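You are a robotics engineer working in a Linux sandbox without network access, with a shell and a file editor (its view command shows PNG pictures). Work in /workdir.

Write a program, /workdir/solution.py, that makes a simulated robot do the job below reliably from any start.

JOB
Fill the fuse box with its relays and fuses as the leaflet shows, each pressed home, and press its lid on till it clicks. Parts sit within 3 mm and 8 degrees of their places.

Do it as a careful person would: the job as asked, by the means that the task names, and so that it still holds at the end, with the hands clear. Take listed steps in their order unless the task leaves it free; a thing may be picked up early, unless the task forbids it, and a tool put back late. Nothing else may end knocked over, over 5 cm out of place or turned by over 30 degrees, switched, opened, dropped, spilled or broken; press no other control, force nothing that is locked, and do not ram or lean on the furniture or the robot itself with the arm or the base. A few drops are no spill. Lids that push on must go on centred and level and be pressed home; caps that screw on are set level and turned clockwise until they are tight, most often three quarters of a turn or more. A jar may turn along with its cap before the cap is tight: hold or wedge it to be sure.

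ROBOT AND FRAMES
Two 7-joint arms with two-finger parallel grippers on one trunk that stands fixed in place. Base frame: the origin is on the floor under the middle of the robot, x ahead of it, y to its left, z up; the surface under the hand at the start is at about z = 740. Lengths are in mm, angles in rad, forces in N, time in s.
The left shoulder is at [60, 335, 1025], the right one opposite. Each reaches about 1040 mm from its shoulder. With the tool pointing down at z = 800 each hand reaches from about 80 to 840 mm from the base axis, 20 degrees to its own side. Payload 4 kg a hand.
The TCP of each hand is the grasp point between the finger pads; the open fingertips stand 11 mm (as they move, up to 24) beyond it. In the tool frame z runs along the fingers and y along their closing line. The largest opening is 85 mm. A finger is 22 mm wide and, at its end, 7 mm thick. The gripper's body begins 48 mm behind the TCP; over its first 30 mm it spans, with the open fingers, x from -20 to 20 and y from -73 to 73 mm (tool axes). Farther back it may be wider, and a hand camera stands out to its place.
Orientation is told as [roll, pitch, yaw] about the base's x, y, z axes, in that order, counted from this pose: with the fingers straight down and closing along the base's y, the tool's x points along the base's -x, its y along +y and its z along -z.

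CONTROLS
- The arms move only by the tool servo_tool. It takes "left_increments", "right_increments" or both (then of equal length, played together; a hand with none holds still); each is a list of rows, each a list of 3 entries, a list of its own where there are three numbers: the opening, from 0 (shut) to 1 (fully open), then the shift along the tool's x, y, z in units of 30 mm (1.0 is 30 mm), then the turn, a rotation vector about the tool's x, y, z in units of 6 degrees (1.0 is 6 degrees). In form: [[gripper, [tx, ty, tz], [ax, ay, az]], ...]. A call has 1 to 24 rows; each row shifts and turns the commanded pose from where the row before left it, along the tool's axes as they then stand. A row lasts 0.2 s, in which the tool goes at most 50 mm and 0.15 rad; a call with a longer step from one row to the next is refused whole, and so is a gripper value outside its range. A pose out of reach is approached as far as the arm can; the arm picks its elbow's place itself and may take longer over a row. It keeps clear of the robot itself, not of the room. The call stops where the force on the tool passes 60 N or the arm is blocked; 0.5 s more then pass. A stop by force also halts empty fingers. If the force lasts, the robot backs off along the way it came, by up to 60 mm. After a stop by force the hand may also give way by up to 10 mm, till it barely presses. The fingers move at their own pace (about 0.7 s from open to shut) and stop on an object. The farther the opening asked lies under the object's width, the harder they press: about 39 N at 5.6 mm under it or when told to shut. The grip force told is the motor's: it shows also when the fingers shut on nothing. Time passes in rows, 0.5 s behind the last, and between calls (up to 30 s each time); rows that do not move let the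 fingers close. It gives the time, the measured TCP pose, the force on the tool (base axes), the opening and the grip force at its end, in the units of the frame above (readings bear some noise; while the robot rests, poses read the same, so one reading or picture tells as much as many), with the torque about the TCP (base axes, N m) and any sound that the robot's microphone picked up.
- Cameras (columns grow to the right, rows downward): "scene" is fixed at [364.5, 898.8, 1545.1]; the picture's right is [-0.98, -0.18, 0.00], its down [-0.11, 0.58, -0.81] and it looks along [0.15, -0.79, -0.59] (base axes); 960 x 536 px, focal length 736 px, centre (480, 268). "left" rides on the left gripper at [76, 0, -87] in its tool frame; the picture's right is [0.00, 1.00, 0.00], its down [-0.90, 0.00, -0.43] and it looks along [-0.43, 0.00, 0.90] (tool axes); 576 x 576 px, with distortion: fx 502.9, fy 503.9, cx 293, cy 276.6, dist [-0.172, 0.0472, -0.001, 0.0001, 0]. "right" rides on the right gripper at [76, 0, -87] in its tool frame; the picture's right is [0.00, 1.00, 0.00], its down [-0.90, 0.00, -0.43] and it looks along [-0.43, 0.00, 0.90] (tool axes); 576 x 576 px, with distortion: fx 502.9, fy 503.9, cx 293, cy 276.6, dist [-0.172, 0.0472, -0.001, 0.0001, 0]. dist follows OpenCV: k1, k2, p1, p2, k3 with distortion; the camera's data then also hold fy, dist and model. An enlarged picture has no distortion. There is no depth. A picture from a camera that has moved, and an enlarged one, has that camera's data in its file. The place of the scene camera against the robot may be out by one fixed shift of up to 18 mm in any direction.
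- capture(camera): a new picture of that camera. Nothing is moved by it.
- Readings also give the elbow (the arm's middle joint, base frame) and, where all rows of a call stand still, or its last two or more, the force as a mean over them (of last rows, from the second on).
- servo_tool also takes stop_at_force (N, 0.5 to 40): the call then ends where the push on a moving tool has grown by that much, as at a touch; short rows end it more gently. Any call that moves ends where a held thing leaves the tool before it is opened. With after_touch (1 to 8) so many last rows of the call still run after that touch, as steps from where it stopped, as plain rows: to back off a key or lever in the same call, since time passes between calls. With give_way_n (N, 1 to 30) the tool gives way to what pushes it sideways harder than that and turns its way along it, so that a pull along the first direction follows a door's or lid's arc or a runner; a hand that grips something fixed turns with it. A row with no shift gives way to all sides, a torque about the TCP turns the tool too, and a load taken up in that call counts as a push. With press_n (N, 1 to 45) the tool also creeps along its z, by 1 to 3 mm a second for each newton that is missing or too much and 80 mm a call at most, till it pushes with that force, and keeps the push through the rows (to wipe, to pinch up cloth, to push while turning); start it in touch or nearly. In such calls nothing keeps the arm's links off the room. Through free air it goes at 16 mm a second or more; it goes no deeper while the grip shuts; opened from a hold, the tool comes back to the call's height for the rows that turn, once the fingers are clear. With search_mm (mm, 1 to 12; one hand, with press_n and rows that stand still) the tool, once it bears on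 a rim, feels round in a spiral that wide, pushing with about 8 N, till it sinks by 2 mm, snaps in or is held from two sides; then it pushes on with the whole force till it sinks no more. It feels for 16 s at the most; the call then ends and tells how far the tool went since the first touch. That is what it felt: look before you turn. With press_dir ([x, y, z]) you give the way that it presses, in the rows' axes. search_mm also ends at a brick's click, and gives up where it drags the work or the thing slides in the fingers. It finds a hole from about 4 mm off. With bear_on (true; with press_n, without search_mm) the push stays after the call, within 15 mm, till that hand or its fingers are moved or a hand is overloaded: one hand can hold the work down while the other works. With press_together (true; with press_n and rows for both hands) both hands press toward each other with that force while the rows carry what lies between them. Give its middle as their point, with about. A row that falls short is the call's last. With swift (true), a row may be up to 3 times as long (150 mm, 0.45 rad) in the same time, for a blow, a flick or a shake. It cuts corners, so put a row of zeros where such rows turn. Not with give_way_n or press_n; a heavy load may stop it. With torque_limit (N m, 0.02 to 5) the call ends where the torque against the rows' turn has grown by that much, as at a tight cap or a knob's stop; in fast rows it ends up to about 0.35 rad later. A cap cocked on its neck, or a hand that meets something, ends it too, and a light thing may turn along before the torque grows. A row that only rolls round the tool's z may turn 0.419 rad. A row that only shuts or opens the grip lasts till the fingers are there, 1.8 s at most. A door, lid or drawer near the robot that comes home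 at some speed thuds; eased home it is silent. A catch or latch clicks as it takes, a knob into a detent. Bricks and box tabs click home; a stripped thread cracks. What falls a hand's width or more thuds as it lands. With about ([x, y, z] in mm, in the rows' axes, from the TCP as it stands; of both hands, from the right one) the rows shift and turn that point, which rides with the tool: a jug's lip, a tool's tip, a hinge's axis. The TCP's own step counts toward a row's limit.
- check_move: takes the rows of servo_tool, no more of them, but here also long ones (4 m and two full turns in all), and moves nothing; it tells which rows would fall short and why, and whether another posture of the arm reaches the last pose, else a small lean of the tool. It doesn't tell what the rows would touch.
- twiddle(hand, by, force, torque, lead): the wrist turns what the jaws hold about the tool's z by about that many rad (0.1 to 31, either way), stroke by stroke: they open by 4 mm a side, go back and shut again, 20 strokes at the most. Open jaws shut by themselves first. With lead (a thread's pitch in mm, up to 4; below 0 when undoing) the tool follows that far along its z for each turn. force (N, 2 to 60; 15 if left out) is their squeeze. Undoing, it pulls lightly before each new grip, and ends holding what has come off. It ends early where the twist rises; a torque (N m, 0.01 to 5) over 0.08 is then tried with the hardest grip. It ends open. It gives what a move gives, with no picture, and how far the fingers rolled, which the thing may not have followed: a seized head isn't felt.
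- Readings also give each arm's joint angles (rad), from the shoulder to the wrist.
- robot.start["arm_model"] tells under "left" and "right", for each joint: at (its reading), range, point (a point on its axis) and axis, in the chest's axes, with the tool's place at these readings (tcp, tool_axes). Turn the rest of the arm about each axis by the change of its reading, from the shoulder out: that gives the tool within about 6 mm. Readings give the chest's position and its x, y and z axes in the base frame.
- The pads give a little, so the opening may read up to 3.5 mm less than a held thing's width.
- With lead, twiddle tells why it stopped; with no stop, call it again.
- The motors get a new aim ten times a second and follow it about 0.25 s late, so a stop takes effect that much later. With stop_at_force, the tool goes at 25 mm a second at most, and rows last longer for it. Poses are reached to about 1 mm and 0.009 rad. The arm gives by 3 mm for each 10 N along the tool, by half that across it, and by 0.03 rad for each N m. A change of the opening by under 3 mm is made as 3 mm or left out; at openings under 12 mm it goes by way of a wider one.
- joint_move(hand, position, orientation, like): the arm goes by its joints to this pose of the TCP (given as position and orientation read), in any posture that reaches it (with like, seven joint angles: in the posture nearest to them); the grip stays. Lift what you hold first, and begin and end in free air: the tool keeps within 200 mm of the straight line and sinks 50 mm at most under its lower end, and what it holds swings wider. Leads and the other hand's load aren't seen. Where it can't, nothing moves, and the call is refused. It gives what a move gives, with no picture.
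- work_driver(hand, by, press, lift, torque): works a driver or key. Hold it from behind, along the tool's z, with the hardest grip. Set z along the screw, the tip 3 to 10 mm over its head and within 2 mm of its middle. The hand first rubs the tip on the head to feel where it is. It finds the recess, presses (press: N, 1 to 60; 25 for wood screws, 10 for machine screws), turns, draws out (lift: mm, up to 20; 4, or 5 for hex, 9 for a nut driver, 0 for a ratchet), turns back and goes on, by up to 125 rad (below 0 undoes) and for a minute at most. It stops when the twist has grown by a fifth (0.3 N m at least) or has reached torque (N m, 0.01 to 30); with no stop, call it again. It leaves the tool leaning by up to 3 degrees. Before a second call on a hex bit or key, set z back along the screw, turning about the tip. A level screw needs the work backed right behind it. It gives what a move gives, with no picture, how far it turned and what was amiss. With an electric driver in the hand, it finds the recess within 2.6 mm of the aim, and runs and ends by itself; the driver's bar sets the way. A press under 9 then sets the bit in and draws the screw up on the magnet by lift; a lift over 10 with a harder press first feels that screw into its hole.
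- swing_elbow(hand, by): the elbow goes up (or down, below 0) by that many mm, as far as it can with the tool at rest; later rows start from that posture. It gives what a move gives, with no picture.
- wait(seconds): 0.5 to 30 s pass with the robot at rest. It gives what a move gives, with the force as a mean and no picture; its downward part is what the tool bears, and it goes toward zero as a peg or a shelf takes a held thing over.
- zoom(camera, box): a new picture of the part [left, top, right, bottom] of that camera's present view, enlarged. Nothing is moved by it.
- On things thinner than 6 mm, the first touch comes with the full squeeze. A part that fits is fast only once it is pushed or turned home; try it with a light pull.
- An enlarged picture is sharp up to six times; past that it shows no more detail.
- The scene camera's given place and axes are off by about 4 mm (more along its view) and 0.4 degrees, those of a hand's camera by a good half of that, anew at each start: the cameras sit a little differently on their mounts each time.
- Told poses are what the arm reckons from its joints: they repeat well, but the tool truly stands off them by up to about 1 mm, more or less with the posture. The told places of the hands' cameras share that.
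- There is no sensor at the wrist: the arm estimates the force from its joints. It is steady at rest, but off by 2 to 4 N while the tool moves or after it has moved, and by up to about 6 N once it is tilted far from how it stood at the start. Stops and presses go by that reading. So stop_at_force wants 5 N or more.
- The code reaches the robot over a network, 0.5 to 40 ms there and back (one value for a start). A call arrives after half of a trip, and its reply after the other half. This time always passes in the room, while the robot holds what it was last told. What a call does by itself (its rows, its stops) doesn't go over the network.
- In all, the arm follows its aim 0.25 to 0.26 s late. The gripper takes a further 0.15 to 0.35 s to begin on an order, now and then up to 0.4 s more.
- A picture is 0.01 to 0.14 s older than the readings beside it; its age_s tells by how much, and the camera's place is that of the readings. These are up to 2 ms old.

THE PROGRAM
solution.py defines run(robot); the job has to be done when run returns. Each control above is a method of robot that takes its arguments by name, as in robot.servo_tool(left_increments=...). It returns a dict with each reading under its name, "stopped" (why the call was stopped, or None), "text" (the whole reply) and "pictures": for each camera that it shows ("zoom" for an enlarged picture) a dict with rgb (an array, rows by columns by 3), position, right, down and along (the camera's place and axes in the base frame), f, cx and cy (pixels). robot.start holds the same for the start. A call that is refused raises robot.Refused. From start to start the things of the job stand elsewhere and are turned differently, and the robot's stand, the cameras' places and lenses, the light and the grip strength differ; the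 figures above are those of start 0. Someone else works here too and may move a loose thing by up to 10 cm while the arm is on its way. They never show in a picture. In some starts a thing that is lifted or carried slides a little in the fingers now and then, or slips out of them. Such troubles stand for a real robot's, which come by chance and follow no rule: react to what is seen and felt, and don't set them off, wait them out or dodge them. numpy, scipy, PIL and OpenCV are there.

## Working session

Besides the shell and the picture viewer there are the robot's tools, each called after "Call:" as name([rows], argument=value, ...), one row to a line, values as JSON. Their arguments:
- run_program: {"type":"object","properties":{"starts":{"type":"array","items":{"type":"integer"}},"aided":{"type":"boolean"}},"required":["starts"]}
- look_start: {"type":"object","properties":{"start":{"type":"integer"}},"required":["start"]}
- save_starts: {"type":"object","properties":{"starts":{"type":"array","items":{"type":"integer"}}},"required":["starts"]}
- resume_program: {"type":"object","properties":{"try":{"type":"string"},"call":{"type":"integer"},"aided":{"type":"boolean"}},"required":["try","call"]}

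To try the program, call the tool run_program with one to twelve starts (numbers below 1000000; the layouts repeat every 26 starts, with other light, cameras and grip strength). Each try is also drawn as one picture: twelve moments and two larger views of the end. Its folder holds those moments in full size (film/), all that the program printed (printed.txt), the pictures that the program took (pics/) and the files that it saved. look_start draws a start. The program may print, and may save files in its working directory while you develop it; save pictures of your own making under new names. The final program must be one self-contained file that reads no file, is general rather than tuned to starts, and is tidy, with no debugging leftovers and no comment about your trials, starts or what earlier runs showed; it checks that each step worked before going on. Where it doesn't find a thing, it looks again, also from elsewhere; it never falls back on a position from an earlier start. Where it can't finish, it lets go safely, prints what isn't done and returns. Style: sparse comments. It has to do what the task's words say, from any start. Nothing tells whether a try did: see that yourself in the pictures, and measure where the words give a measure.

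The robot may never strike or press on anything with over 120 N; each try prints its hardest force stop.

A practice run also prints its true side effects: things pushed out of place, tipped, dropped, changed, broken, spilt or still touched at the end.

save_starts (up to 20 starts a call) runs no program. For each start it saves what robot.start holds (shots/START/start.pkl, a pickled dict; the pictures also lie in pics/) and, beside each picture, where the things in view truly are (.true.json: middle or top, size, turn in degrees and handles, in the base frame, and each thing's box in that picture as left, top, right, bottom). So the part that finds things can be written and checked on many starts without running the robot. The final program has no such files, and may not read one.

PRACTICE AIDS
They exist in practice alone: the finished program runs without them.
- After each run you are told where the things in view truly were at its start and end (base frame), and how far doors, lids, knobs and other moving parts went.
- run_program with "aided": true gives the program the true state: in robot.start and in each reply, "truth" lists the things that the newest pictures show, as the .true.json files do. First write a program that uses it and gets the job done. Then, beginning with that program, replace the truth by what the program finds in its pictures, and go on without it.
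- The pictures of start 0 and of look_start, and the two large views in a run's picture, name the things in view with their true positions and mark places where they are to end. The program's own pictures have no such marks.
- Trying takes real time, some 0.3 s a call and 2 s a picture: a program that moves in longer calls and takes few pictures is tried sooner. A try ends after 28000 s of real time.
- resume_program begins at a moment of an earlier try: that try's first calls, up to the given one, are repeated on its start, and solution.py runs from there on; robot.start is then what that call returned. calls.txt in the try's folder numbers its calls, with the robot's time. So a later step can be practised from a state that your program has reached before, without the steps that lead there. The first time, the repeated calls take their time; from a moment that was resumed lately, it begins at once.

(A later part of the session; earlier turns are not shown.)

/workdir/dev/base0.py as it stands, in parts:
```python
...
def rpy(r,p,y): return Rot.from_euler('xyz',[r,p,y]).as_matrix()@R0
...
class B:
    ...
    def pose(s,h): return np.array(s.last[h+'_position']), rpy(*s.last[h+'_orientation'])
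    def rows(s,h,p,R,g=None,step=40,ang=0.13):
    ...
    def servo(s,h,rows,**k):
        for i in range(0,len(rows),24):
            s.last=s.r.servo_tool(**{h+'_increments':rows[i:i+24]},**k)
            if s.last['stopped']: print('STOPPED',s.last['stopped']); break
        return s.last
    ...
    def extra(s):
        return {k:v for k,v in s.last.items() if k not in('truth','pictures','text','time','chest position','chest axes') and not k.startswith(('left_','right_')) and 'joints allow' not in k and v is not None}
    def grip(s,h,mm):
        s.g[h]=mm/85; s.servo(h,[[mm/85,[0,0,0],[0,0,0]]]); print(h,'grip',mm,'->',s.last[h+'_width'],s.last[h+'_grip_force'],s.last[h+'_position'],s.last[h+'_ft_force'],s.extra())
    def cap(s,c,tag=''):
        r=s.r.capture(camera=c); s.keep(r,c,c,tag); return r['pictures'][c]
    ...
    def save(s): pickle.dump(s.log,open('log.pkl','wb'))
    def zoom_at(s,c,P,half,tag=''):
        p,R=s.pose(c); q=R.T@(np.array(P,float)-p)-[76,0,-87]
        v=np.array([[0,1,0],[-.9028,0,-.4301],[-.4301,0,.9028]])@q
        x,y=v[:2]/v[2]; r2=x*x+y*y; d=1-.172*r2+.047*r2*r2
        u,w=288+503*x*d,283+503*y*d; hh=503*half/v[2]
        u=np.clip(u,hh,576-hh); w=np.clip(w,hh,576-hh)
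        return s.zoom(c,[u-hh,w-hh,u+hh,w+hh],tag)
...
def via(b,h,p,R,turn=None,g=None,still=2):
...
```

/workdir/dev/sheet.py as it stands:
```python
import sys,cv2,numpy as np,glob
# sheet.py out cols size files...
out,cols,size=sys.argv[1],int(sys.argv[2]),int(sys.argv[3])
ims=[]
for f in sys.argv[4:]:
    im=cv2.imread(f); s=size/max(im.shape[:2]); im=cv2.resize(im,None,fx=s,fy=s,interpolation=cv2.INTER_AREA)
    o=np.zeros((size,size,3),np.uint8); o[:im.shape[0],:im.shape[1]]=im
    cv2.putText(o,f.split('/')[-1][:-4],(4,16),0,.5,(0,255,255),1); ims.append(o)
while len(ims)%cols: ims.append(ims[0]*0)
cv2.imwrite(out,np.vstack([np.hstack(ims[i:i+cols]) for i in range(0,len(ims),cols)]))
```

View /workdir/view/a.png

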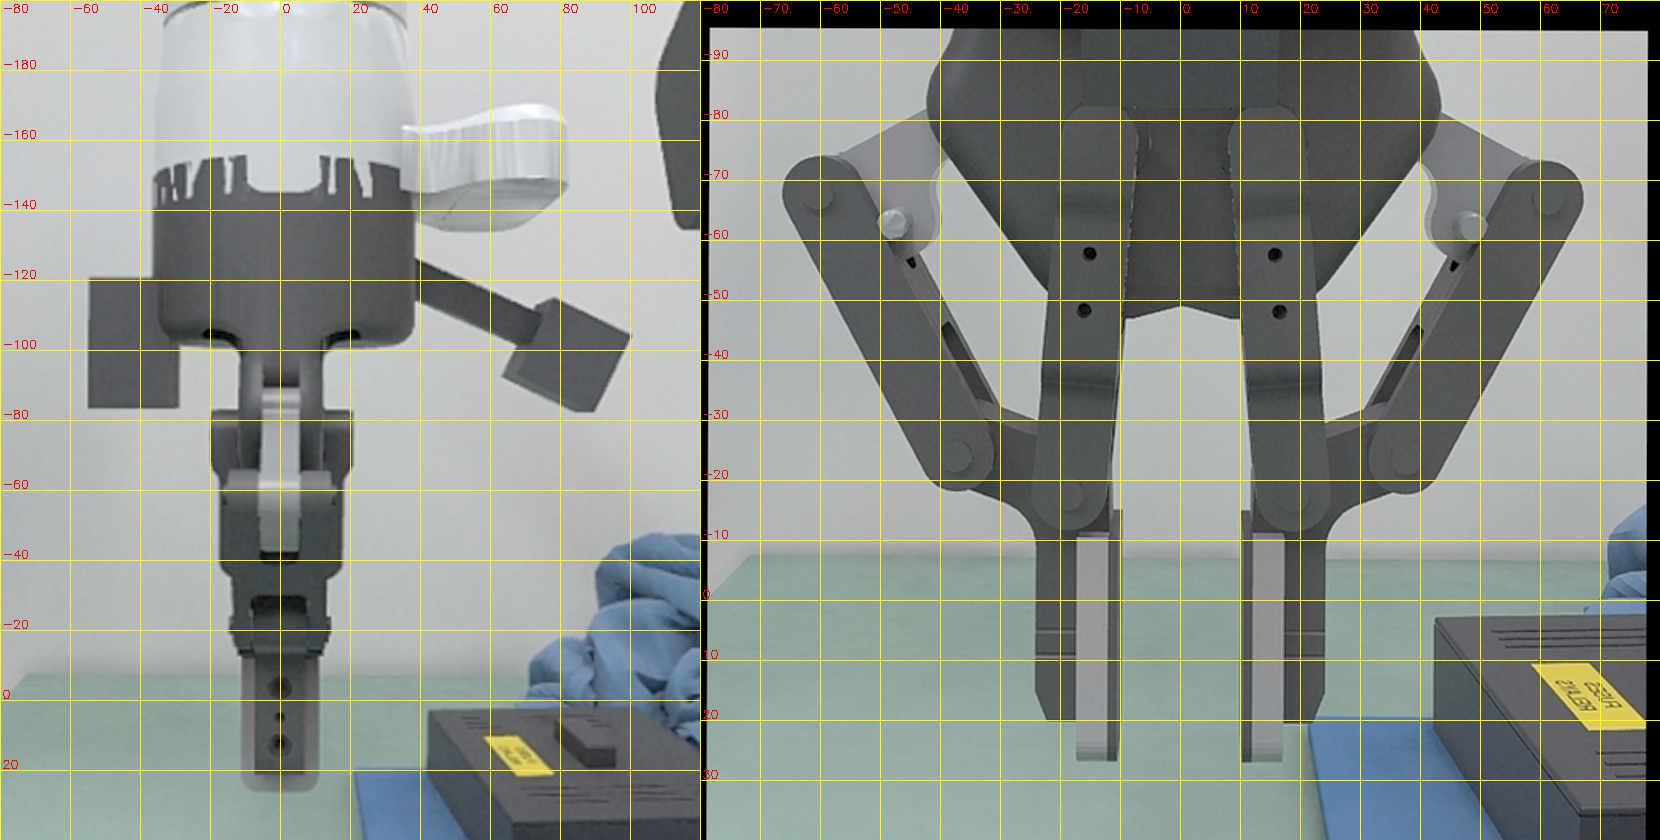

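```bash
cd /workdir && cat >> dev/base0.py <<'E'
def tip(w): return 24-57.15+np.sqrt(57.15**2-(w/2-5.5)**2)
def fine(b,h,p,R,n=3,**k):
    for i in range(n):
        b.servo(h,b.rows(h,np.array(p,float),R,step=10)+[[b.g[h],[0,0,0],[0,0,0]]]*2,**k)
        q,Q=b.pose(h); print(' fine',h,np.round(q-p,2),np.round(Rot.from_matrix(Q@R.T).as_rotvec(),4),b.last[h+'_ft_force'],b.extra())
        if np.abs(q-p).max()<.15: break
def toolR(z,x):
    z=np.array(z,float); z/=np.linalg.norm(z); x=np.array(x,float); x-=z*(x@z); x/=np.linalg.norm(x)
    return np.array([x,np.cross(z,x),z]).T
E
cat > dev/e4.py <<'E'
def run(robot):
    b=B(robot)
    R=rpy(0,0,0)
    via(b,'left',[400,100,800],R,g=0)
    for i in range(2):
        b.servo('left',[[0,[0,0,0],[0,0,0]]]*2); print('zero',b.last['left_position'],b.last['left_orientation'])
    for i in range(4):
        b.servo('left',[[0,[0.01,0,0],[0,0,0]]]+[[0,[0,0,0],[0,0,0]]]*2); print('x-.3',b.last['left_position'],b.last['left_orientation'])
    fine(b,'left',[400,100,772],R)
    b.servo('left',[[0,[0,0,1/30],[0,0,0]]]*14,stop_at_force=5); print(b.last['time'],b.last['left_position'],b.last['left_ft_force'],b.extra())
    b.last=robot.wait(seconds=.5); print(b.last['left_position'],b.last['left_ft_force'])
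    for i in range(3):
        b.servo('left',[[0,[0,0,1/30],[0,0,0]]]+[[0,[0,0,0],[0,0,0]]]*3); print(b.last['left_position'],b.last['left_ft_force'],b.extra())
    zt=b.last['left_position'][2]
    via(b,'left',[400,100,820],R,g=30/85)
    a=np.radians(81); u=np.array([np.cos(a),np.sin(a),0])
    R=toolR([0,0,-1],u); p=np.array([450,-9,0])+8*u
    via(b,'left',p+[0,0,810],R)
    b.cap('left'); b.zoom_at('left',[450,-9,743],25)
    fine(b,'left',p+[0,0,zt+10],R)
    fine(b,'left',p+[0,0,zt+1.0],R)
    b.zoom_at('left',[450,-9,743],25)
    b.grip('left',10)
    b.zoom_at('left',[450,-9,743],25)
    via(b,'left',p+[0,0,830],R)
    b.zoom_at('left',[450,-9,743+830-zt],25)
    b.save()
E
cat dev/base0.py dev/e4.py > solution.py
```

```text
(no output)
```

Call:
run_program(starts=[0])

```text
start 0: the program ran to its end; ended at 39 s after 31 calls; force stops 0; side effects: fb small6 is still touched; picture: runs/009_start0/film.png
truly, at the start (base frame, mm): black cube relay middle [742.0, -131.0, 754.0], turned 63.0 degrees; green cube relay middle [737.0, 131.0, 754.0], turned -18.0 degrees; black cube relay middle [717.0, -45.0, 762.0], turned 9.0 degrees; grey cube relay middle [663.0, 78.0, 772.0], turned -90.0 degrees; blue slim relay middle [738.0, -226.0, 748.0], turned 87.0 degrees; brown slim relay middle [711.0, 21.0, 756.0], turned 9.0 degrees; large orange fuse middle [604.0, 58.0, 765.0], turned -90.0 degrees; large red fuse middle [496.0, 154.0, 752.0], turned 34.0 degrees; large green fuse middle [600.0, 177.0, 749.0], turned 114.0 degrees; small red fuse middle [590.0, -59.0, 751.0], turned -79.0 degrees; small blue fuse middle [506.0, 93.0, 751.0], turned -137.0 degrees; small yellow fuse middle [519.0, -58.0, 751.0], turned -31.0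 degrees; small white fuse middle [541.0, 187.0, 743.0], turned 141.0 degrees; small red fuse middle [482.0, -138.0, 743.0], turned -96.0 degrees; small purple fuse middle [450.0, -9.0, 743.0], turned 81.0 degrees; small blue fuse middle [486.0, -112.0, 746.0], turned 140.0 degrees
truly, at the end (base frame, mm): black cube relay middle [742.0, -131.0, 754.0], turned 63.0 degrees; green cube relay middle [737.0, 131.0, 754.0], turned -18.0 degrees; black cube relay middle [717.0, -45.0, 762.0], turned 9.0 degrees; grey cube relay middle [663.0, 78.0, 772.0], turned -90.0 degrees; blue slim relay middle [738.0, -226.0, 748.0], turned 87.0 degrees; brown slim relay middle [711.0, 21.0, 756.0], turned 9.0 degrees; large orange fuse middle [604.0, 58.0, 765.0], turned -90.0 degrees; large red fuse middle [496.0, 154.0, 752.0], turned 34.0 degrees; large green fuse middle [600.0, 177.0, 749.0], turned 114.0 degrees; small red fuse middle [590.0, -59.0, 751.0], turned -79.0 degrees; small blue fuse middle [506.0, 93.0, 751.0], turned -137.0 degrees; small yellow fuse middle [519.0, -58.0, 751.0], turned -31.0 degrees; small white fuse middle [541.0, 187.0, 743.0], turned 141.0 degrees; small red fuse middle [482.0, -138.0, 743.0], turned -96.0 degrees; small purple fuse middle [450.0, -8.0, 808.0], turned 134.0 degrees; small blue fuse middle [486.0, -112.0, 746.0], turned 140.0 degrees
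left t 2.4 at [399.7  99.6 800.2] err [-0.3 -0.4  0.2] [-0.002 -0.003  0.002] q [0.223, 0.677, -0.539, 1.948, 0.55, 0.661, 2.032] w 0.0 F [1.2, 1.5, 1.1] {}
zero [399.7, 99.6, 800.1] [-0.002, -0.002, 0.002]
zero [399.7, 99.6, 800.2] [-0.002, -0.002, 0.002]
x-.3 [399.7, 99.6, 800.2] [-0.002, -0.002, 0.002]
x-.3 [399.7, 99.6, 800.2] [-0.002, -0.002, 0.002]
x-.3 [398.9, 99.6, 800.0] [-0.002, -0.002, 0.002]
x-.3 [398.9, 99.7, 800.0] [-0.002, -0.002, 0.002]
 fine left [-0.5  0.4  0.3] [ 0.     0.002 -0.006] [-1.0, 1.0, 2.4] {}
 fine left [-0.3 -0.7  0.3] [-0.     0.002  0.003] [-0.5, 1.3, 1.8] {}
 fine left [ 0.6  0.6 -0.5] [-0.     0.002  0.003] [0.4, -0.9, 2.2] {}
STOPPED stopped in row 11 (left hand): the force on the tool changed by as much as was asked; the commanded pose now lies on the row's line, as far along as the tool got
15.1 [400.5, 101.0, 763.9] [-0.9, 1.7, 3.1] {'stopped': "stopped in row 11 (left hand): the force on the tool changed by as much as was asked; the commanded pose now lies on the row's line, as far along as the tool got", 'stopped in row 11 (left hand)': "the force on the tool changed by as much as was asked; the commanded pose now lies on the row's line, as far along as the tool got"}
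[400.6, 101.1, 763.9] [-0.8, 2.1, 2.9]
[400.7, 100.7, 763.8] [-1.2, 3.3, 5.5] {}
[400.7, 100.7, 763.8] [-1.8, 3.0, 7.5] {}
[400.7, 100.7, 763.8] [-2.0, 3.2, 9.9] {}
left t 21.4 at [399.9  99.6 817. ] err [-0.1 -0.4 -3. ] [0.    0.    0.003] q [0.195, 0.649, -0.578, 1.93, 0.529, 0.716, 2.049] w 30.1 F [0.4, 1.4, 1.1] {}
left t 29.4 at [450.7  -1.4 809.9] err [-0.6 -0.3 -0.1] [ 0.002  0.003 -0.009] q [1.094, 0.819, 0.665, 1.602, -0.593, 0.935, -1.625] w 30.1 F [-0.1, 1.6, 1.6] {}
 fine left [ 0.45 -0.2   0.3 ] [ 0.0042 -0.0057 -0.0021] [0.0, 0.0, 2.5] {}
 fine left [-0.65 -0.2   0.9 ] [-0.0069  0.0011 -0.0021] [0.5, 0.5, 2.5] {}
 fine left [ 0.15  0.2  -0.9 ] [0.0024 0.0027 0.0089] [-1.3, 0.4, 2.2] {}
 fine left [0.25 0.3  0.3 ] [ 0.0024  0.0027 -0.0001] [-2.0, 2.3, 3.5] {}
 fine left [ 0.15 -0.1  -0.3 ] [-0.0051 -0.0063 -0.0021] [-1.1, 2.1, 2.5] {}
 fine left [-0.35 -0.3  -0.1 ] [ 0.0024  0.0026 -0.0011] [0.3, -0.3, 2.0] {}
left grip 10 -> 19.2 31.7 [450.9, -1.4, 764.7] [0.4, -0.6, 2.4] {}
left t 39.3 at [ 4.510e+02 -7.000e-01  8.302e+02] err [-0.3  0.4  0.2] [-0.001 -0.002 -0.001] q [1.1, 0.782, 0.675, 1.595, -0.567, 0.967, -1.649] w 19.2 F [0.0, 0.8, 2.2] {}
```

```bash
cd /workdir && d=$(ls -d runs/* | tail -1); cut -c1-300 $d/printed.txt | head -22; tail -3 $d/calls.txt; python3 dev/sheet.py view/a.png 5 400 $(ls $d/pics/*.png | grep -v /000)
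```

```text
left t 2.4 at [399.7  99.6 800.2] err [-0.3 -0.4  0.2] [-0.002 -0.003  0.002] q [0.223, 0.677, -0.539, 1.948, 0.55, 0.661, 2.032] w 0.0 F [1.2, 1.5, 1.1] {}
zero [399.7, 99.6, 800.1] [-0.002, -0.002, 0.002]
zero [399.7, 99.6, 800.2] [-0.002, -0.002, 0.002]
x-.3 [399.7, 99.6, 800.2] [-0.002, -0.002, 0.002]
x-.3 [399.7, 99.6, 800.2] [-0.002, -0.002, 0.002]
x-.3 [398.9, 99.6, 800.0] [-0.002, -0.002, 0.002]
x-.3 [398.9, 99.7, 800.0] [-0.002, -0.002, 0.002]
 fine left [-0.5  0.4  0.3] [ 0.     0.002 -0.006] [-1.0, 1.0, 2.4] {}
 fine left [-0.3 -0.7  0.3] [-0.     0.002  0.003] [-0.5, 1.3, 1.8] {}
 fine left [ 0.6  0.6 -0.5] [-0.     0.002  0.003] [0.4, -0.9, 2.2] {}
STOPPED stopped in row 11 (left hand): the force on the tool changed by as much as was asked; the commanded pose now lies on the row's line, as far along as the tool got
15.1 [400.5, 101.0, 763.9] [-0.9, 1.7, 3.1] {'stopped': "stopped in row 11 (left hand): the force on the tool changed by as much as was asked; the commanded pose now lies on the row's line, as far along as the tool got", 'stopped in row 11 (left hand)': "the force on the tool changed by as much as w
[400.6, 101.1, 763.9] [-0.8, 2.1, 2.9]
[400.7, 100.7, 763.8] [-1.2, 3.3, 5.5] {}
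[400.7, 100.7, 763.8] [-1.8, 3.0, 7.5] {}
[400.7, 100.7, 763.8] [-2.0, 3.2, 9.9] {}
left t 21.4 at [399.9  99.6 817. ] err [-0.1 -0.4 -3. ] [0.    0.    0.003] q [0.195, 0.649, -0.578, 1.93, 0.529, 0.716, 2.049] w 30.1 F [0.4, 1.4, 1.1] {}
left t 29.4 at [450.7  -1.4 809.9] err [-0.6 -0.3 -0.1] [ 0.002  0.003 -0.009] q [1.094, 0.819, 0.665, 1.602, -0.593, 0.935, -1.625] w 30.1 F [-0.1, 1.6, 1.6] {}
 fine left [ 0.45 -0.2   0.3 ] [ 0.0042 -0.0057 -0.0021] [0.0, 0.0, 2.5] {}
 fine left [-0.65 -0.2   0.9 ] [-0.0069  0.0011 -0.0021] [0.5, 0.5, 2.5] {}
 fine left [ 0.15  0.2  -0.9 ] [0.0024 0.0027 0.0089] [-1.3, 0.4, 2.2] {}
 fine left [0.25 0.3  0.3 ] [ 0.0024  0.0027 -0.0001] [-2.0, 2.3, 3.5] {}
29 38.0 s zoom
30 39.3 s servo_tool
31 39.3 s zoom
```

View /workdir/view/a.png

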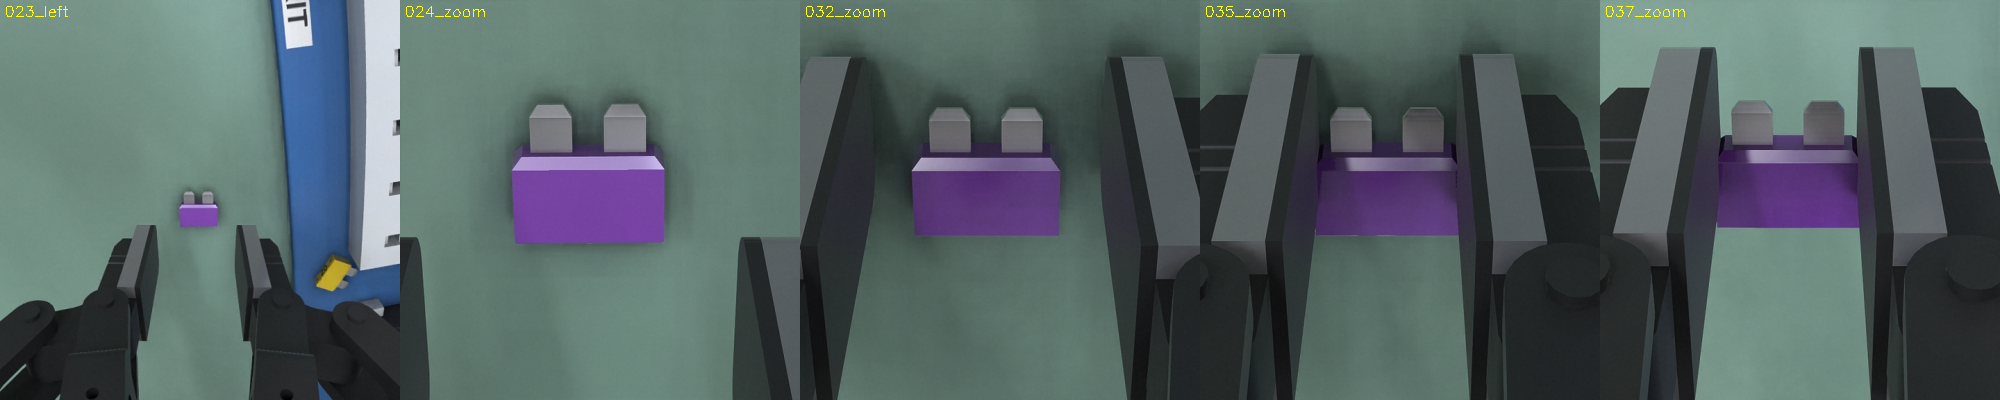

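```bash
cd /workdir && cat > dev/e5.py <<'E'
def run(robot):
    b=B(robot); h='right'
    R=rpy(0,0,-1.571); P=np.array([640,-130,880.])
    via(b,h,P,R,g=.3)
    rng=np.random.default_rng(0)
    row=lambda d,a=(0,0,0):[.3,(np.array(d)/30).tolist(),(np.array(a)/np.radians(6)).tolist()]
    Z=[row([0,0,0])]
    def show(t):
        q,Q=b.pose(h); print(t,np.round(R.T@(q-P),1),np.round(Rot.from_matrix(R.T@Q).as_rotvec()*1000),b.last[h+'_ft_force'],b.last[h+'_torque'],b.last['time'])
    for i in range(4):
        d=rng.normal(size=3)*4
        b.servo(h,[row(d)]+Z*2+[row(-d)]+Z*2); show('A')
    d=np.array([0,0,-6.])
    for i in range(4):
        b.servo(h,[row(d)]+Z*2+[row(-d)]+Z*2); show('same')
    for i in range(4):
        d=rng.normal(size=3)*4
        b.servo(h,[row(d)]+Z*2+[row(-d/8)]*8+Z*2); show('slow')
    for i in range(4):
        d=rng.normal(size=3)*12
        b.servo(h,[row(d)]+Z*2+[row(-d)]+Z*2); show('big')
    for i in range(4):
        a=rng.normal(size=3); a*=.04/np.linalg.norm(a)
        b.servo(h,[row([0,0,0],a)]+Z*2+[row([0,0,0],-a)]+Z*2); show('turn')
    b.last=robot.wait(seconds=3); show('wait')
    for i in range(8):
        b.servo(h,[row([0,.25,0])]+Z); show('creep')
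    for i in range(8):
        b.servo(h,[row([0,-.25,0])]+Z); show('back')
    for i in range(8):
        b.servo(h,[row([0,0,1])]+Z); show('down')
E
cat dev/base0.py dev/e5.py > solution.py
```

```text
(no output)
```

Call:
run_program(starts=[0])

```text
start 0: the program ran to its end; ended at 69 s after 46 calls; force stops 0; side effects: none; picture: runs/010_start0/film.png
truly, at the start (base frame, mm): black cube relay middle [742.0, -131.0, 754.0], turned 63.0 degrees; green cube relay middle [737.0, 131.0, 754.0], turned -18.0 degrees; black cube relay middle [717.0, -45.0, 762.0], turned 9.0 degrees; grey cube relay middle [663.0, 78.0, 772.0], turned -90.0 degrees; blue slim relay middle [738.0, -226.0, 748.0], turned 87.0 degrees; brown slim relay middle [711.0, 21.0, 756.0], turned 9.0 degrees; large orange fuse middle [604.0, 58.0, 765.0], turned -90.0 degrees; large red fuse middle [496.0, 154.0, 752.0], turned 34.0 degrees; large green fuse middle [600.0, 177.0, 749.0], turned 114.0 degrees; small red fuse middle [590.0, -59.0, 751.0], turned -79.0 degrees; small blue fuse middle [506.0, 93.0, 751.0], turned -137.0 degrees; small yellow fuse middle [519.0, -58.0, 751.0], turned -31.0 degrees; small white fuse middle [541.0, 187.0, 743.0], turned 141.0 degrees; small red fuse middle [482.0, -138.0, 743.0], turned -96.0 degrees; small purple fuse middle [450.0, -9.0, 743.0], turned 81.0 degrees; small blue fuse middle [486.0, -112.0, 746.0], turned 140.0 degrees
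truly, at the end (base frame, mm): black cube relay middle [742.0, -131.0, 754.0], turned 63.0 degrees; green cube relay middle [737.0, 131.0, 754.0], turned -18.0 degrees; black cube relay middle [717.0, -45.0, 762.0], turned 9.0 degrees; grey cube relay middle [663.0, 78.0, 772.0], turned -90.0 degrees; blue slim relay middle [738.0, -226.0, 748.0], turned 87.0 degrees; brown slim relay middle [711.0, 21.0, 756.0], turned 9.0 degrees; large orange fuse middle [604.0, 58.0, 765.0], turned -90.0 degrees; large red fuse middle [496.0, 154.0, 752.0], turned 34.0 degrees; large green fuse middle [600.0, 177.0, 749.0], turned 114.0 degrees; small red fuse middle [590.0, -59.0, 751.0], turned -79.0 degrees; small blue fuse middle [506.0, 93.0, 751.0], turned -137.0 degrees; small yellow fuse middle [519.0, -58.0, 751.0], turned -31.0 degrees; small white fuse middle [541.0, 187.0, 743.0], turned 141.0 degrees; small red fuse middle [482.0, -138.0, 743.0], turned -96.0 degrees; small purple fuse middle [450.0, -9.0, 743.0], turned 81.0 degrees; small blue fuse middle [486.0, -112.0, 746.0], turned 140.0 degrees
0.06] 29.6
big [-0.3  0.1 -0.1] [-3.  5.  2.] [0.4, 0.0, 1.9] [0.0, -0.18, 0.13] 31.3
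big [0.1 0.1 0.3] [-3.  3.  2.] [0.0, 0.0, 0.7] [-0.09, -0.1, 0.21] 33.0
big [ 0.2 -0.1 -0.2] [-3.  5.  2.] [-0.3, -0.7, 1.5] [0.04, -0.1, 0.14] 34.8
big [ 0.4 -0.1 -0.3] [-3.  5.  2.] [1.2, -0.8, 0.2] [-0.05, 0.07, 0.31] 36.5
turn [-0.2  0.1 -0.6] [ 2.  4. -0.] [0.7, 0.3, 0.4] [0.05, 0.07, 0.26] 38.2
turn [-0.  -0.3 -0.3] [-3. -2. -2.] [0.6, 0.1, -0.9] [-0.05, 0.18, 0.09] 39.9
turn [ 0.3  0.1 -0.6] [ 2. -2. -2.] [0.7, -1.4, 1.6] [0.13, -0.24, 0.19] 41.6
turn [ 0.2  0.2 -0.4] [2. 0. 1.] [-0.7, -1.3, -0.1] [0.26, -0.31, 0.15] 43.4
wait [ 0.1  0.2 -0.5] [0. 0. 1.] [-0.7, -1.3, 0.0] [0.23, -0.28, 0.15] 46.9
creep [ 0.1  0.2 -0.5] [0. 0. 1.] [-0.7, -1.3, -0.1] [0.22, -0.31, 0.14] 47.8
creep [ 0.1  0.2 -0.5] [0. 0. 1.] [-0.8, -1.3, 0.0] [0.22, -0.31, 0.15] 48.7
creep [ 0.1  0.2 -0.5] [0. 0. 1.] [-0.8, -1.3, -0.1] [0.23, -0.32, 0.15] 49.6
creep [ 0.1  0.2 -0.5] [0. 0. 1.] [-0.7, -1.4, 0.0] [0.23, -0.29, 0.18] 50.5
creep [ 0.3  1.2 -0.6] [2. 0. 1.] [-1.1, -1.0, 0.4] [0.21, -0.29, 0.09] 51.5
creep [ 0.2  1.3 -0.7] [0. 0. 1.] [-1.1, -1.0, 0.4] [0.17, -0.33, 0.11] 52.4
creep [ 0.2  1.3 -0.7] [0. 0. 1.] [-1.1, -1.1, 0.4] [0.21, -0.31, 0.09] 53.3
creep [ 0.2  1.3 -0.7] [0. 0. 1.] [-1.0, -1.0, 0.5] [0.2, -0.3, 0.11] 54.2
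back [ 0.2  1.3 -0.7] [0. 0. 1.] [-1.1, -1.1, 0.4] [0.19, -0.3, 0.09] 55.1
back [ 0.2  1.3 -0.7] [0. 0. 1.] [-1.1, -1.1, 0.4] [0.21, -0.31, 0.1] 56.1
back [ 0.2  1.3 -0.7] [0. 0. 1.] [-1.0, -1.1, 0.5] [0.2, -0.31, 0.08] 57.0
back [ 0.2  1.3 -0.7] [0. 0. 1.] [-1.0, -1.1, 0.5] [0.21, -0.31, 0.12] 57.9
back [ 0.2  0.4 -0.5] [0. 0. 1.] [0.0, -0.4, -0.2] [0.13, -0.16, 0.07] 58.8
back [ 0.3  0.4 -0.4] [0. 0. 1.] [0.1, -0.5, -0.3] [0.11, -0.16, 0.06] 59.8
back [ 0.3  0.4 -0.4] [0. 0. 1.] [0.1, -0.4, -0.3] [0.12, -0.16, 0.06] 60.7
back [ 0.3  0.4 -0.4] [0. 0. 1.] [-0.1, -0.4, -0.3] [0.12, -0.19, 0.05] 61.6
down [0.2 0.4 0.7] [2. 0. 1.] [0.2, -0.4, 0.5] [0.08, -0.15, 0.1] 62.5
down [0.3 0.2 1.7] [2. 0. 1.] [0.7, -0.6, 1.0] [0.15, -0.03, 0.03] 63.4
down [ 0.1 -0.   2.9] [2. 0. 1.] [0.2, -1.0, 0.8] [0.26, -0.07, 0.17] 64.3
down [0.  0.2 3.8] [2. 0. 1.] [-0.7, -0.6, 1.1] [0.12, -0.19, 0.22] 65.3
down [0.3 0.1 5. ] [2. 0. 1.] [-0.7, -0.5, 2.2] [0.23, -0.19, 0.24] 66.2
down [0.1 0.1 6.1] [2. 0. 1.] [0.7, -0.3, 2.1] [0.18, 0.05, 0.28] 67.1
down [ 0.2 -0.1  7.2] [0. 0. 1.] [0.5, -1.1, 2.5] [0.2, -0.1, 0.3] 68.0
down [ 0.2 -0.1  7.2] [2. 0. 1.] [0.6, -1.1, 2.5] [0.2, -0.1, 0.32] 69.0
```

```bash
cd /workdir && d=$(ls -d runs/* | tail -1); cut -c1-300 $d/printed.txt | head -12
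```

```text
right t 3.4 at [ 639.9 -130.1  880.5] err [-0.1 -0.1  0.5] [ 0.004 -0.003 -0.003] q [0.019, 0.979, -0.768, 1.054, 0.635, 1.319, 0.876] w 25.7 F [0.1, -1.5, 0.6] {}
A [-0.2 -0.6 -0.4] [-3.  5.  2.] [0.4, -0.2, -0.6] [0.12, 0.1, 0.22] 5.1
A [-0.  -0.3 -0.4] [-3.  5.  2.] [0.0, 0.1, -0.2] [-0.12, -0.01, 0.07] 6.8
A [-0.3 -0.6 -0.7] [-3.  5.  2.] [1.0, 1.1, 0.6] [-0.27, -0.1, 0.26] 8.5
A [-0.6 -0.4 -0.1] [-3.  3.  2.] [0.4, 0.2, 0.6] [-0.22, 0.0, 0.14] 10.2
same [-0.5  0.3 -0.9] [-3.  5.  2.] [0.4, -0.8, 0.8] [0.02, -0.21, 0.2] 12.0
same [-0.4  0.1  0. ] [-3.  5.  2.] [1.8, -0.4, 0.8] [-0.07, 0.19, -0.01] 13.7
same [-0.3 -0.2 -0.5] [-3.  5.  2.] [1.1, -0.7, 1.0] [0.09, -0.04, 0.21] 15.4
same [-0.2  0.  -0.2] [-3.  5.  2.] [0.9, -2.4, 1.0] [0.43, 0.03, 0.2] 17.1
slow [-0.1 -0.1 -0.1] [-3.  5.  2.] [1.6, -1.2, 2.3] [0.08, 0.25, 0.23] 20.2
slow [-0.  -0.1 -0.6] [-3.  5.  2.] [0.2, -1.7, 1.1] [0.34, 0.05, 0.05] 23.4
slow [ 0.3 -0.  -0.6] [-3.  5.  2.] [0.7, 0.5, 2.1] [-0.02, 0.19, 0.13] 26.5
```

```bash
cd /workdir && cat > dev/base1.py <<'E'
import numpy as np, cv2, pickle, time
from scipy.spatial.transform import Rotation as Rot
R0=np.diag([-1.,1,-1])
def rpy(r,p,y): return Rot.from_euler('xyz',[r,p,y]).as_matrix()@R0
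def rv(v): return Rot.from_rotvec(v).as_matrix()
def tip(w): return 24-57.15+np.sqrt(57.15**2-(w/2-5.5)**2)
def toolR(z,x):
    z=np.array(z,float); z/=np.linalg.norm(z); x=np.array(x,float); x-=z*(x@z); x/=np.linalg.norm(x)
    return np.array([x,np.cross(z,x),z]).T
CAM=np.array([76,0,-87.]); CAX=np.array([[0,1,0],[-.9028,0,-.4301],[-.4301,0,.9028]])
def lookpose(P,R,d,v=200):
    ray=CAX.T@np.array([0,(v-277)/503,1]); ray/=np.linalg.norm(ray)
    return np.array(P,float)-R@(CAM+d*ray)
class B:
    def __init__(s,robot,g=None):
        s.r=robot; s.last=robot.start; s.log=[]
        if 'left_width' not in s.last: s.last=robot.wait(seconds=.5)
        s.g={h:min(1,s.last[h+'_width']/85) if s.last[h+'_grip_force']<5 else 0 for h in('left','right')}
        s.cmd={h:s.pose(h) for h in s.g}
    def pose(s,h): return np.array(s.last[h+'_position']), rpy(*s.last[h+'_orientation'])
    def extra(s):
        return {k:v for k,v in s.last.items() if k not in('truth','pictures','text','time','chest position','chest axes','stopped') and not k.startswith(('left_','right_')) and 'joints allow' not in k and v is not None}
    def say(s,h,t=''):
        q,Q=s.pose(h); p,R=s.cmd[h]
        print(t,h,'t',s.last['time'],'at',q,'err',np.round(q-p,1),np.round(Rot.from_matrix(Q@R.T).as_rotvec()*1000),'q7',s.last[h+'_joint angles'][6],'w',s.last[h+'_width'],s.last[h+'_grip_force'],'F',s.last[h+'_ft_force'],s.extra() or '')
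    def servo(s,h,rows,**k):
        for i in range(0,len(rows),24):
            s.last=s.r.servo_tool(**{h+'_increments':rows[i:i+24]},**k)
            if s.last['stopped']: break
        if s.last['stopped'] or 'press_n' in k: s.cmd[h]=s.pose(h)
    def still(s,h,n): return [[float(s.g[h]),[0,0,0],[0,0,0]]]*n
    def go(s,h,p,R,g=None,step=40,still=2,**k):
        p0,Ra=s.cmd[h]; p=np.array(p,float)
        if g is not None: s.g[h]=g/85
        ax=np.cross(Ra[:,2],R[:,2]); sn=np.linalg.norm(ax); tv=ax/sn*np.arctan2(sn,Ra[:,2]@R[:,2]) if sn>1e-6 else np.zeros(3)
        M=(rv(tv)@Ra).T@R; roll=np.arctan2(M[1,0],M[0,0])
        q7=s.last[h+'_joint angles'][6]; sg=1 if h=='left' else -1
        if abs(q7+sg*roll)>3.2 and abs(roll)>.3: roll-=2*np.pi*np.sign(roll)
        n=int(max(1,np.ceil(np.linalg.norm(p-p0)/step),np.ceil(np.hypot(np.linalg.norm(tv),roll)/0.14)))
        Rs=[rv(tv*i/n)@Ra@rv([0,0,roll*i/n]) for i in range(n+1)]
        rows=[[float(s.g[h]),(Rs[i].T@(p-p0)/n/30).tolist(),(Rot.from_matrix(Rs[i].T@Rs[i+1]).as_rotvec()/np.radians(6)).tolist()] for i in range(n)]
        s.cmd[h]=(p,R); s.servo(h,rows+s.still(h,still),**k); s.say(h)
    def grip(s,h,mm):
        s.g[h]=mm/85; s.servo(h,s.still(h,1)); s.say(h,f'grip {mm}')
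    def press(s,h,n,rows=5,**k):
        s.servo(h,s.still(h,rows),press_n=n,**k); s.say(h,f'press {n}')
    def cap(s,c,tag=''):
        r=s.r.capture(camera=c); s.keep(r,c,c,tag); return r['pictures'][c]
    def zoom(s,c,box,tag=''):
        r=s.r.zoom(camera=c,box=[float(b) for b in box]); s.keep(r,c,'zoom',tag); return r['pictures']['zoom']
    def keep(s,r,c,k,tag):
        s.log.append(dict(tag=tag,cam=c,kind=k,pic=r['pictures'][k],truth=r.get('truth'),**{a:b for a,b in s.last.items() if a.startswith(('left_','right_'))}))
    def save(s): pickle.dump(s.log,open('log.pkl','wb'))
    def zoom_at(s,c,P,half,tag=''):
        p,R=s.pose(c); v=CAX@(R.T@(np.array(P,float)-p)-CAM)
        x,y=v[:2]/v[2]; r2=x*x+y*y; d=1-.172*r2+.047*r2*r2
        u,w=293+503*x*d,277+503*y*d; hh=503*half/v[2]
        u=np.clip(u,hh,576-hh); w=np.clip(w,hh,576-hh)
        return s.zoom(c,[u-hh,w-hh,u+hh,w+hh],tag)
E
cat > dev/e6.py <<'E'
def run(robot):
    b=B(robot)
    H=np.array([430,-20,880.]); c=.7071
    RL=toolR([0,-c,-c],[0,c,-c]); RR=toolR([0,c,-c],[-1,0,0])
    b.go('left',H-RL@[-17.5,0,22.2],RL)
    b.go('right',H-RR[:,2]*70,RR,g=16)
    b.cap('right'); b.zoom_at('right',H,25); b.zoom_at('left',H,25)
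    b.go('right',H-RR[:,2]*32,RR)
    b.zoom_at('right',H,25); b.zoom_at('left',H,25)
    b.go('right',H-RR[:,2]*19,RR,step=4,stop_at_force=6)
    b.zoom_at('right',H,25); b.zoom_at('left',H,25)
    b.grip('right',0); b.say('left')
    b.zoom_at('right',H,25)
    b.grip('left',30); b.say('right')
    b.go('left',H-RL@[-17.5,0,70],RL)
    b.zoom_at('right',H,25); b.zoom_at('left',H,25)
    b.go('left',[430,250,1000],rpy(0,0,1.5))
    b.go('right',[598.8-38.5,-189.55-50,784+24+14+25],rpy(0,0,0))
    b.go('right',[598.8-38.5,-189.55-50,784+24+14+3],rpy(0,0,0))
    b.cap('right'); b.zoom_at('right',[560,-240,790],25)
    b.save()
E
cat dev/base1.py dev/e6.py > solution.py
```

```text
(no output)
```

Call:
resume_program(try="009_start0", call=30)

```text
start 0: the program ran to its end; ended at 60 s after 23 calls; force stops 0; side effects: fb small6 is still touched; picture: runs/011_start0/film.png
truly, at the start (base frame, mm): black cube relay middle [742.0, -131.0, 754.0], turned 63.0 degrees; green cube relay middle [737.0, 131.0, 754.0], turned -18.0 degrees; black cube relay middle [717.0, -45.0, 762.0], turned 9.0 degrees; grey cube relay middle [663.0, 78.0, 772.0], turned -90.0 degrees; blue slim relay middle [738.0, -226.0, 748.0], turned 87.0 degrees; brown slim relay middle [711.0, 21.0, 756.0], turned 9.0 degrees; large orange fuse middle [604.0, 58.0, 765.0], turned -90.0 degrees; large red fuse middle [496.0, 154.0, 752.0], turned 34.0 degrees; large green fuse middle [600.0, 177.0, 749.0], turned 114.0 degrees; small red fuse middle [590.0, -59.0, 751.0], turned -79.0 degrees; small blue fuse middle [506.0, 93.0, 751.0], turned -137.0 degrees; small yellow fuse middle [519.0, -58.0, 751.0], turned -31.0 degrees; small white fuse middle [541.0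, 187.0, 743.0], turned 141.0 degrees; small red fuse middle [482.0, -138.0, 743.0], turned -96.0 degrees; small purple fuse middle [450.0, -9.0, 743.0], turned 81.0 degrees; small blue fuse middle [486.0, -112.0, 746.0], turned 140.0 degrees
truly, at the end (base frame, mm): black cube relay middle [742.0, -131.0, 754.0], turned 63.0 degrees; green cube relay middle [737.0, 131.0, 754.0], turned -18.0 degrees; black cube relay middle [717.0, -45.0, 762.0], turned 9.0 degrees; grey cube relay middle [663.0, 78.0, 772.0], turned -90.0 degrees; blue slim relay middle [738.0, -226.0, 748.0], turned 87.0 degrees; brown slim relay middle [711.0, 21.0, 756.0], turned 9.0 degrees; large orange fuse middle [604.0, 58.0, 765.0], turned -90.0 degrees; large red fuse middle [496.0, 154.0, 752.0], turned 34.0 degrees; large green fuse middle [600.0, 177.0, 749.0], turned 114.0 degrees; small red fuse middle [590.0, -59.0, 751.0], turned -79.0 degrees; small blue fuse middle [506.0, 93.0, 751.0], turned -137.0 degrees; small yellow fuse middle [519.0, -58.0, 751.0], turned -31.0 degrees; small white fuse middle [541.0, 187.0, 743.0], turned 141.0 degrees; small red fuse middle [482.0, -138.0, 743.0], turned -96.0 degrees; small purple fuse middle [560.0, -240.0, 796.0], turned 90.0 degrees; small blue fuse middle [486.0, -112.0, 746.0], turned 140.0 degrees
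 left t 41.4 at [429.6   8.  883.6] err [-0.4 -0.1  0.3] [ 3. -1.  1.] q7 -0.688 w 19.2 31.6 F [0.0, 2.1, 2.7] 
 right t 43.5 at [430.1 -69.6 929.5] err [ 0.1 -0.1  0. ] [2. 1. 3.] q7 2.201 w 16.4 0.0 F [-0.6, -0.2, 0.8] 
 right t 44.7 at [429.8 -43.3 902.9] err [-0.2 -0.7  0.3] [4. 2. 3.] q7 2.154 w 16.4 0.1 F [0.1, -0.3, 1.0] 
 right t 46.5 at [429.7 -33.5 893.9] err [-0.3 -0.1  0.5] [4. 2. 3.] q7 2.135 w 16.4 0.0 F [0.8, -0.6, 1.6] 
grip 0 right t 47.9 at [429.8 -33.7 893.8] err [-0.2 -0.3  0.4] [2. 0. 3.] q7 2.135 w 5.3 36.4 F [0.7, -0.6, 1.8] 
 left t 47.9 at [429.6   8.1 883.7] err [-0.4  0.   0.4] [ 3. -1. -1.] q7 -0.688 w 19.2 31.5 F [-2.3, 2.2, 3.3] 
grip 30 left t 49.0 at [429.6   8.1 883.7] err [-0.4  0.   0.4] [ 3. -1.  1.] q7 -0.688 w 30.1 0.0 F [-1.8, 1.6, 2.8] 
 right t 49.0 at [429.8 -33.5 893.9] err [-0.2 -0.1  0.5] [4. 2. 3.] q7 2.135 w 5.3 36.6 F [1.0, 0.1, 1.8] 
 left t 50.3 at [429.7  41.5 916.5] err [-0.3 -0.4 -0.6] [ 3. -1.  1.] q7 -0.759 w 30.1 0.0 F [-0.8, 0.9, 2.1] 
 left t 56.6 at [ 429.9  249.4 1000.8] err [-0.1 -0.6  0.8] [ 0.  3. -1.] q7 1.47 w 30.1 0.0 F [0.1, 1.1, 0.2] 
 right t 58.9 at [ 560.4 -239.9  847.5] err [ 0.1 -0.3  0.5] [-0. -2. -2.] q7 2.285 w 5.3 36.4 F [0.6, -0.4, -1.2] 
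 right t 60.0 at [ 560.  -239.6  824.9] err [-0.3 -0.  -0.1] [-0. -2. -2.] q7 2.264 w 5.3 35.8 F [0.5, -0.4, 2.5]
```

```bash
cd /workdir && d=$(ls -d runs/* | tail -1); echo $d; tail -3 $d/calls.txt; python3 dev/sheet.py view/a.png 4 480 $(ls $d/pics/*.png | grep -v /000| tail -12)
```

```text
runs/011_start0
51 60.0 s servo_tool
52 60.0 s capture
53 60.1 s zoom
```

View /workdir/view/a.png

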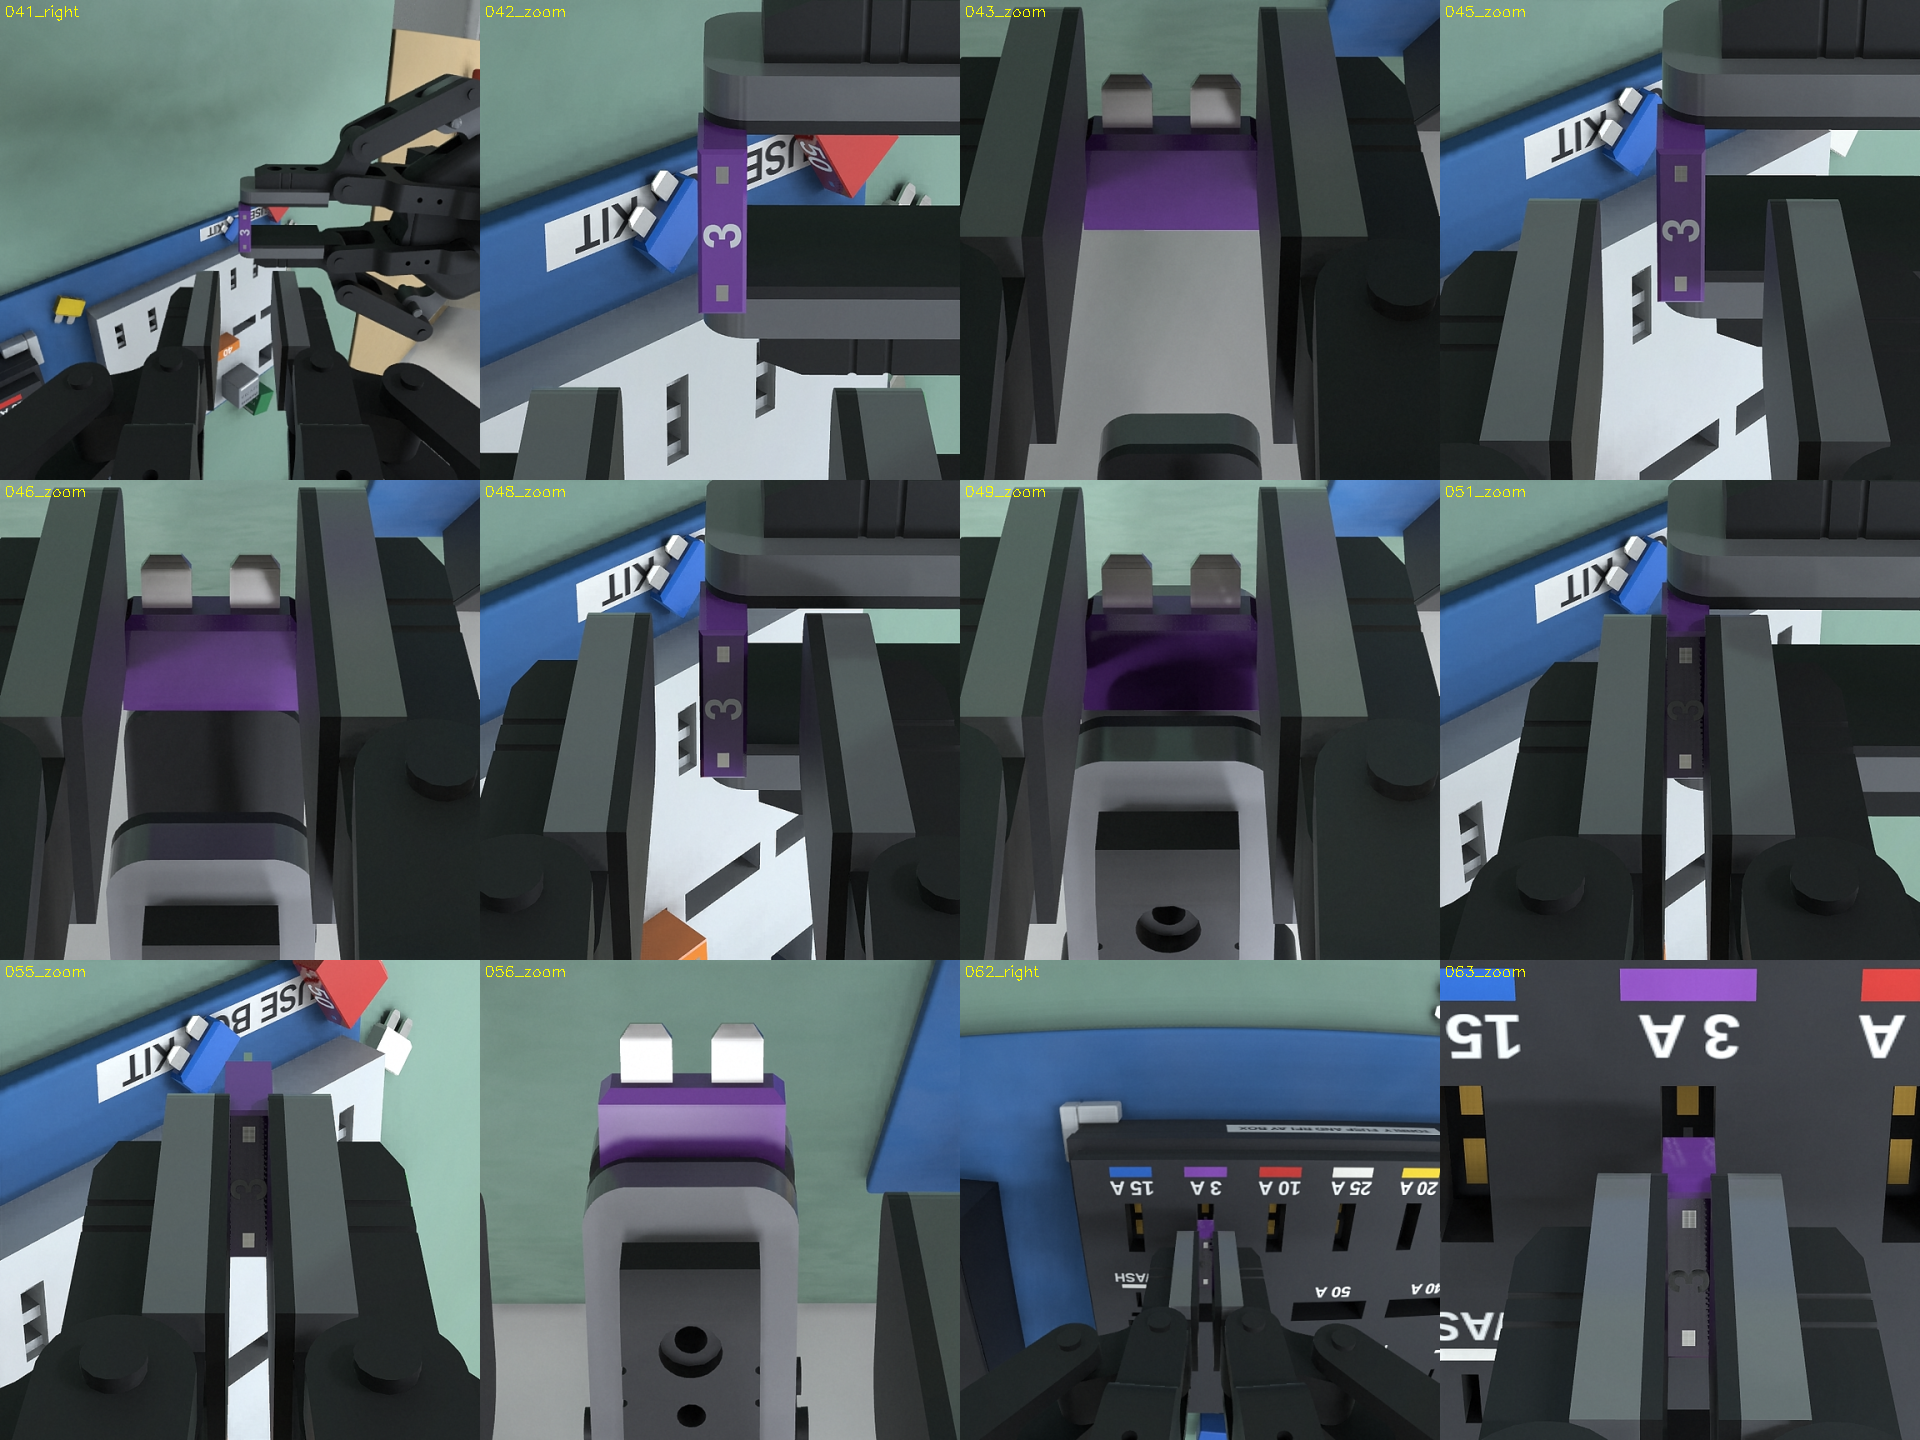

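```bash
cd /workdir && cat > dev/e7.py <<'E'
def run(robot):
    b=B(robot); h='right'
    p,R=b.cmd[h]
    b.go(h,p-[0,0,8],R,step=2,stop_at_force=6)
    for i in range(18):
        b.go(h,b.cmd[h][0]-[0,0,1.2],R,still=2)
        if b.last['right_ft_force'][2]>32: break
    print(b.last['text'][-300:])
    b.zoom_at('right',[560,-240,790],25)
    b.go(h,b.pose(h)[0],R)
    b.grip(h,12)
    b.go(h,b.pose(h)[0]+[0,0,40],R)
    b.zoom_at('right',[560,-240,790],25)
    b.save()
E
cat dev/base1.py dev/e7.py > solution.py
```

```text
(no output)
```

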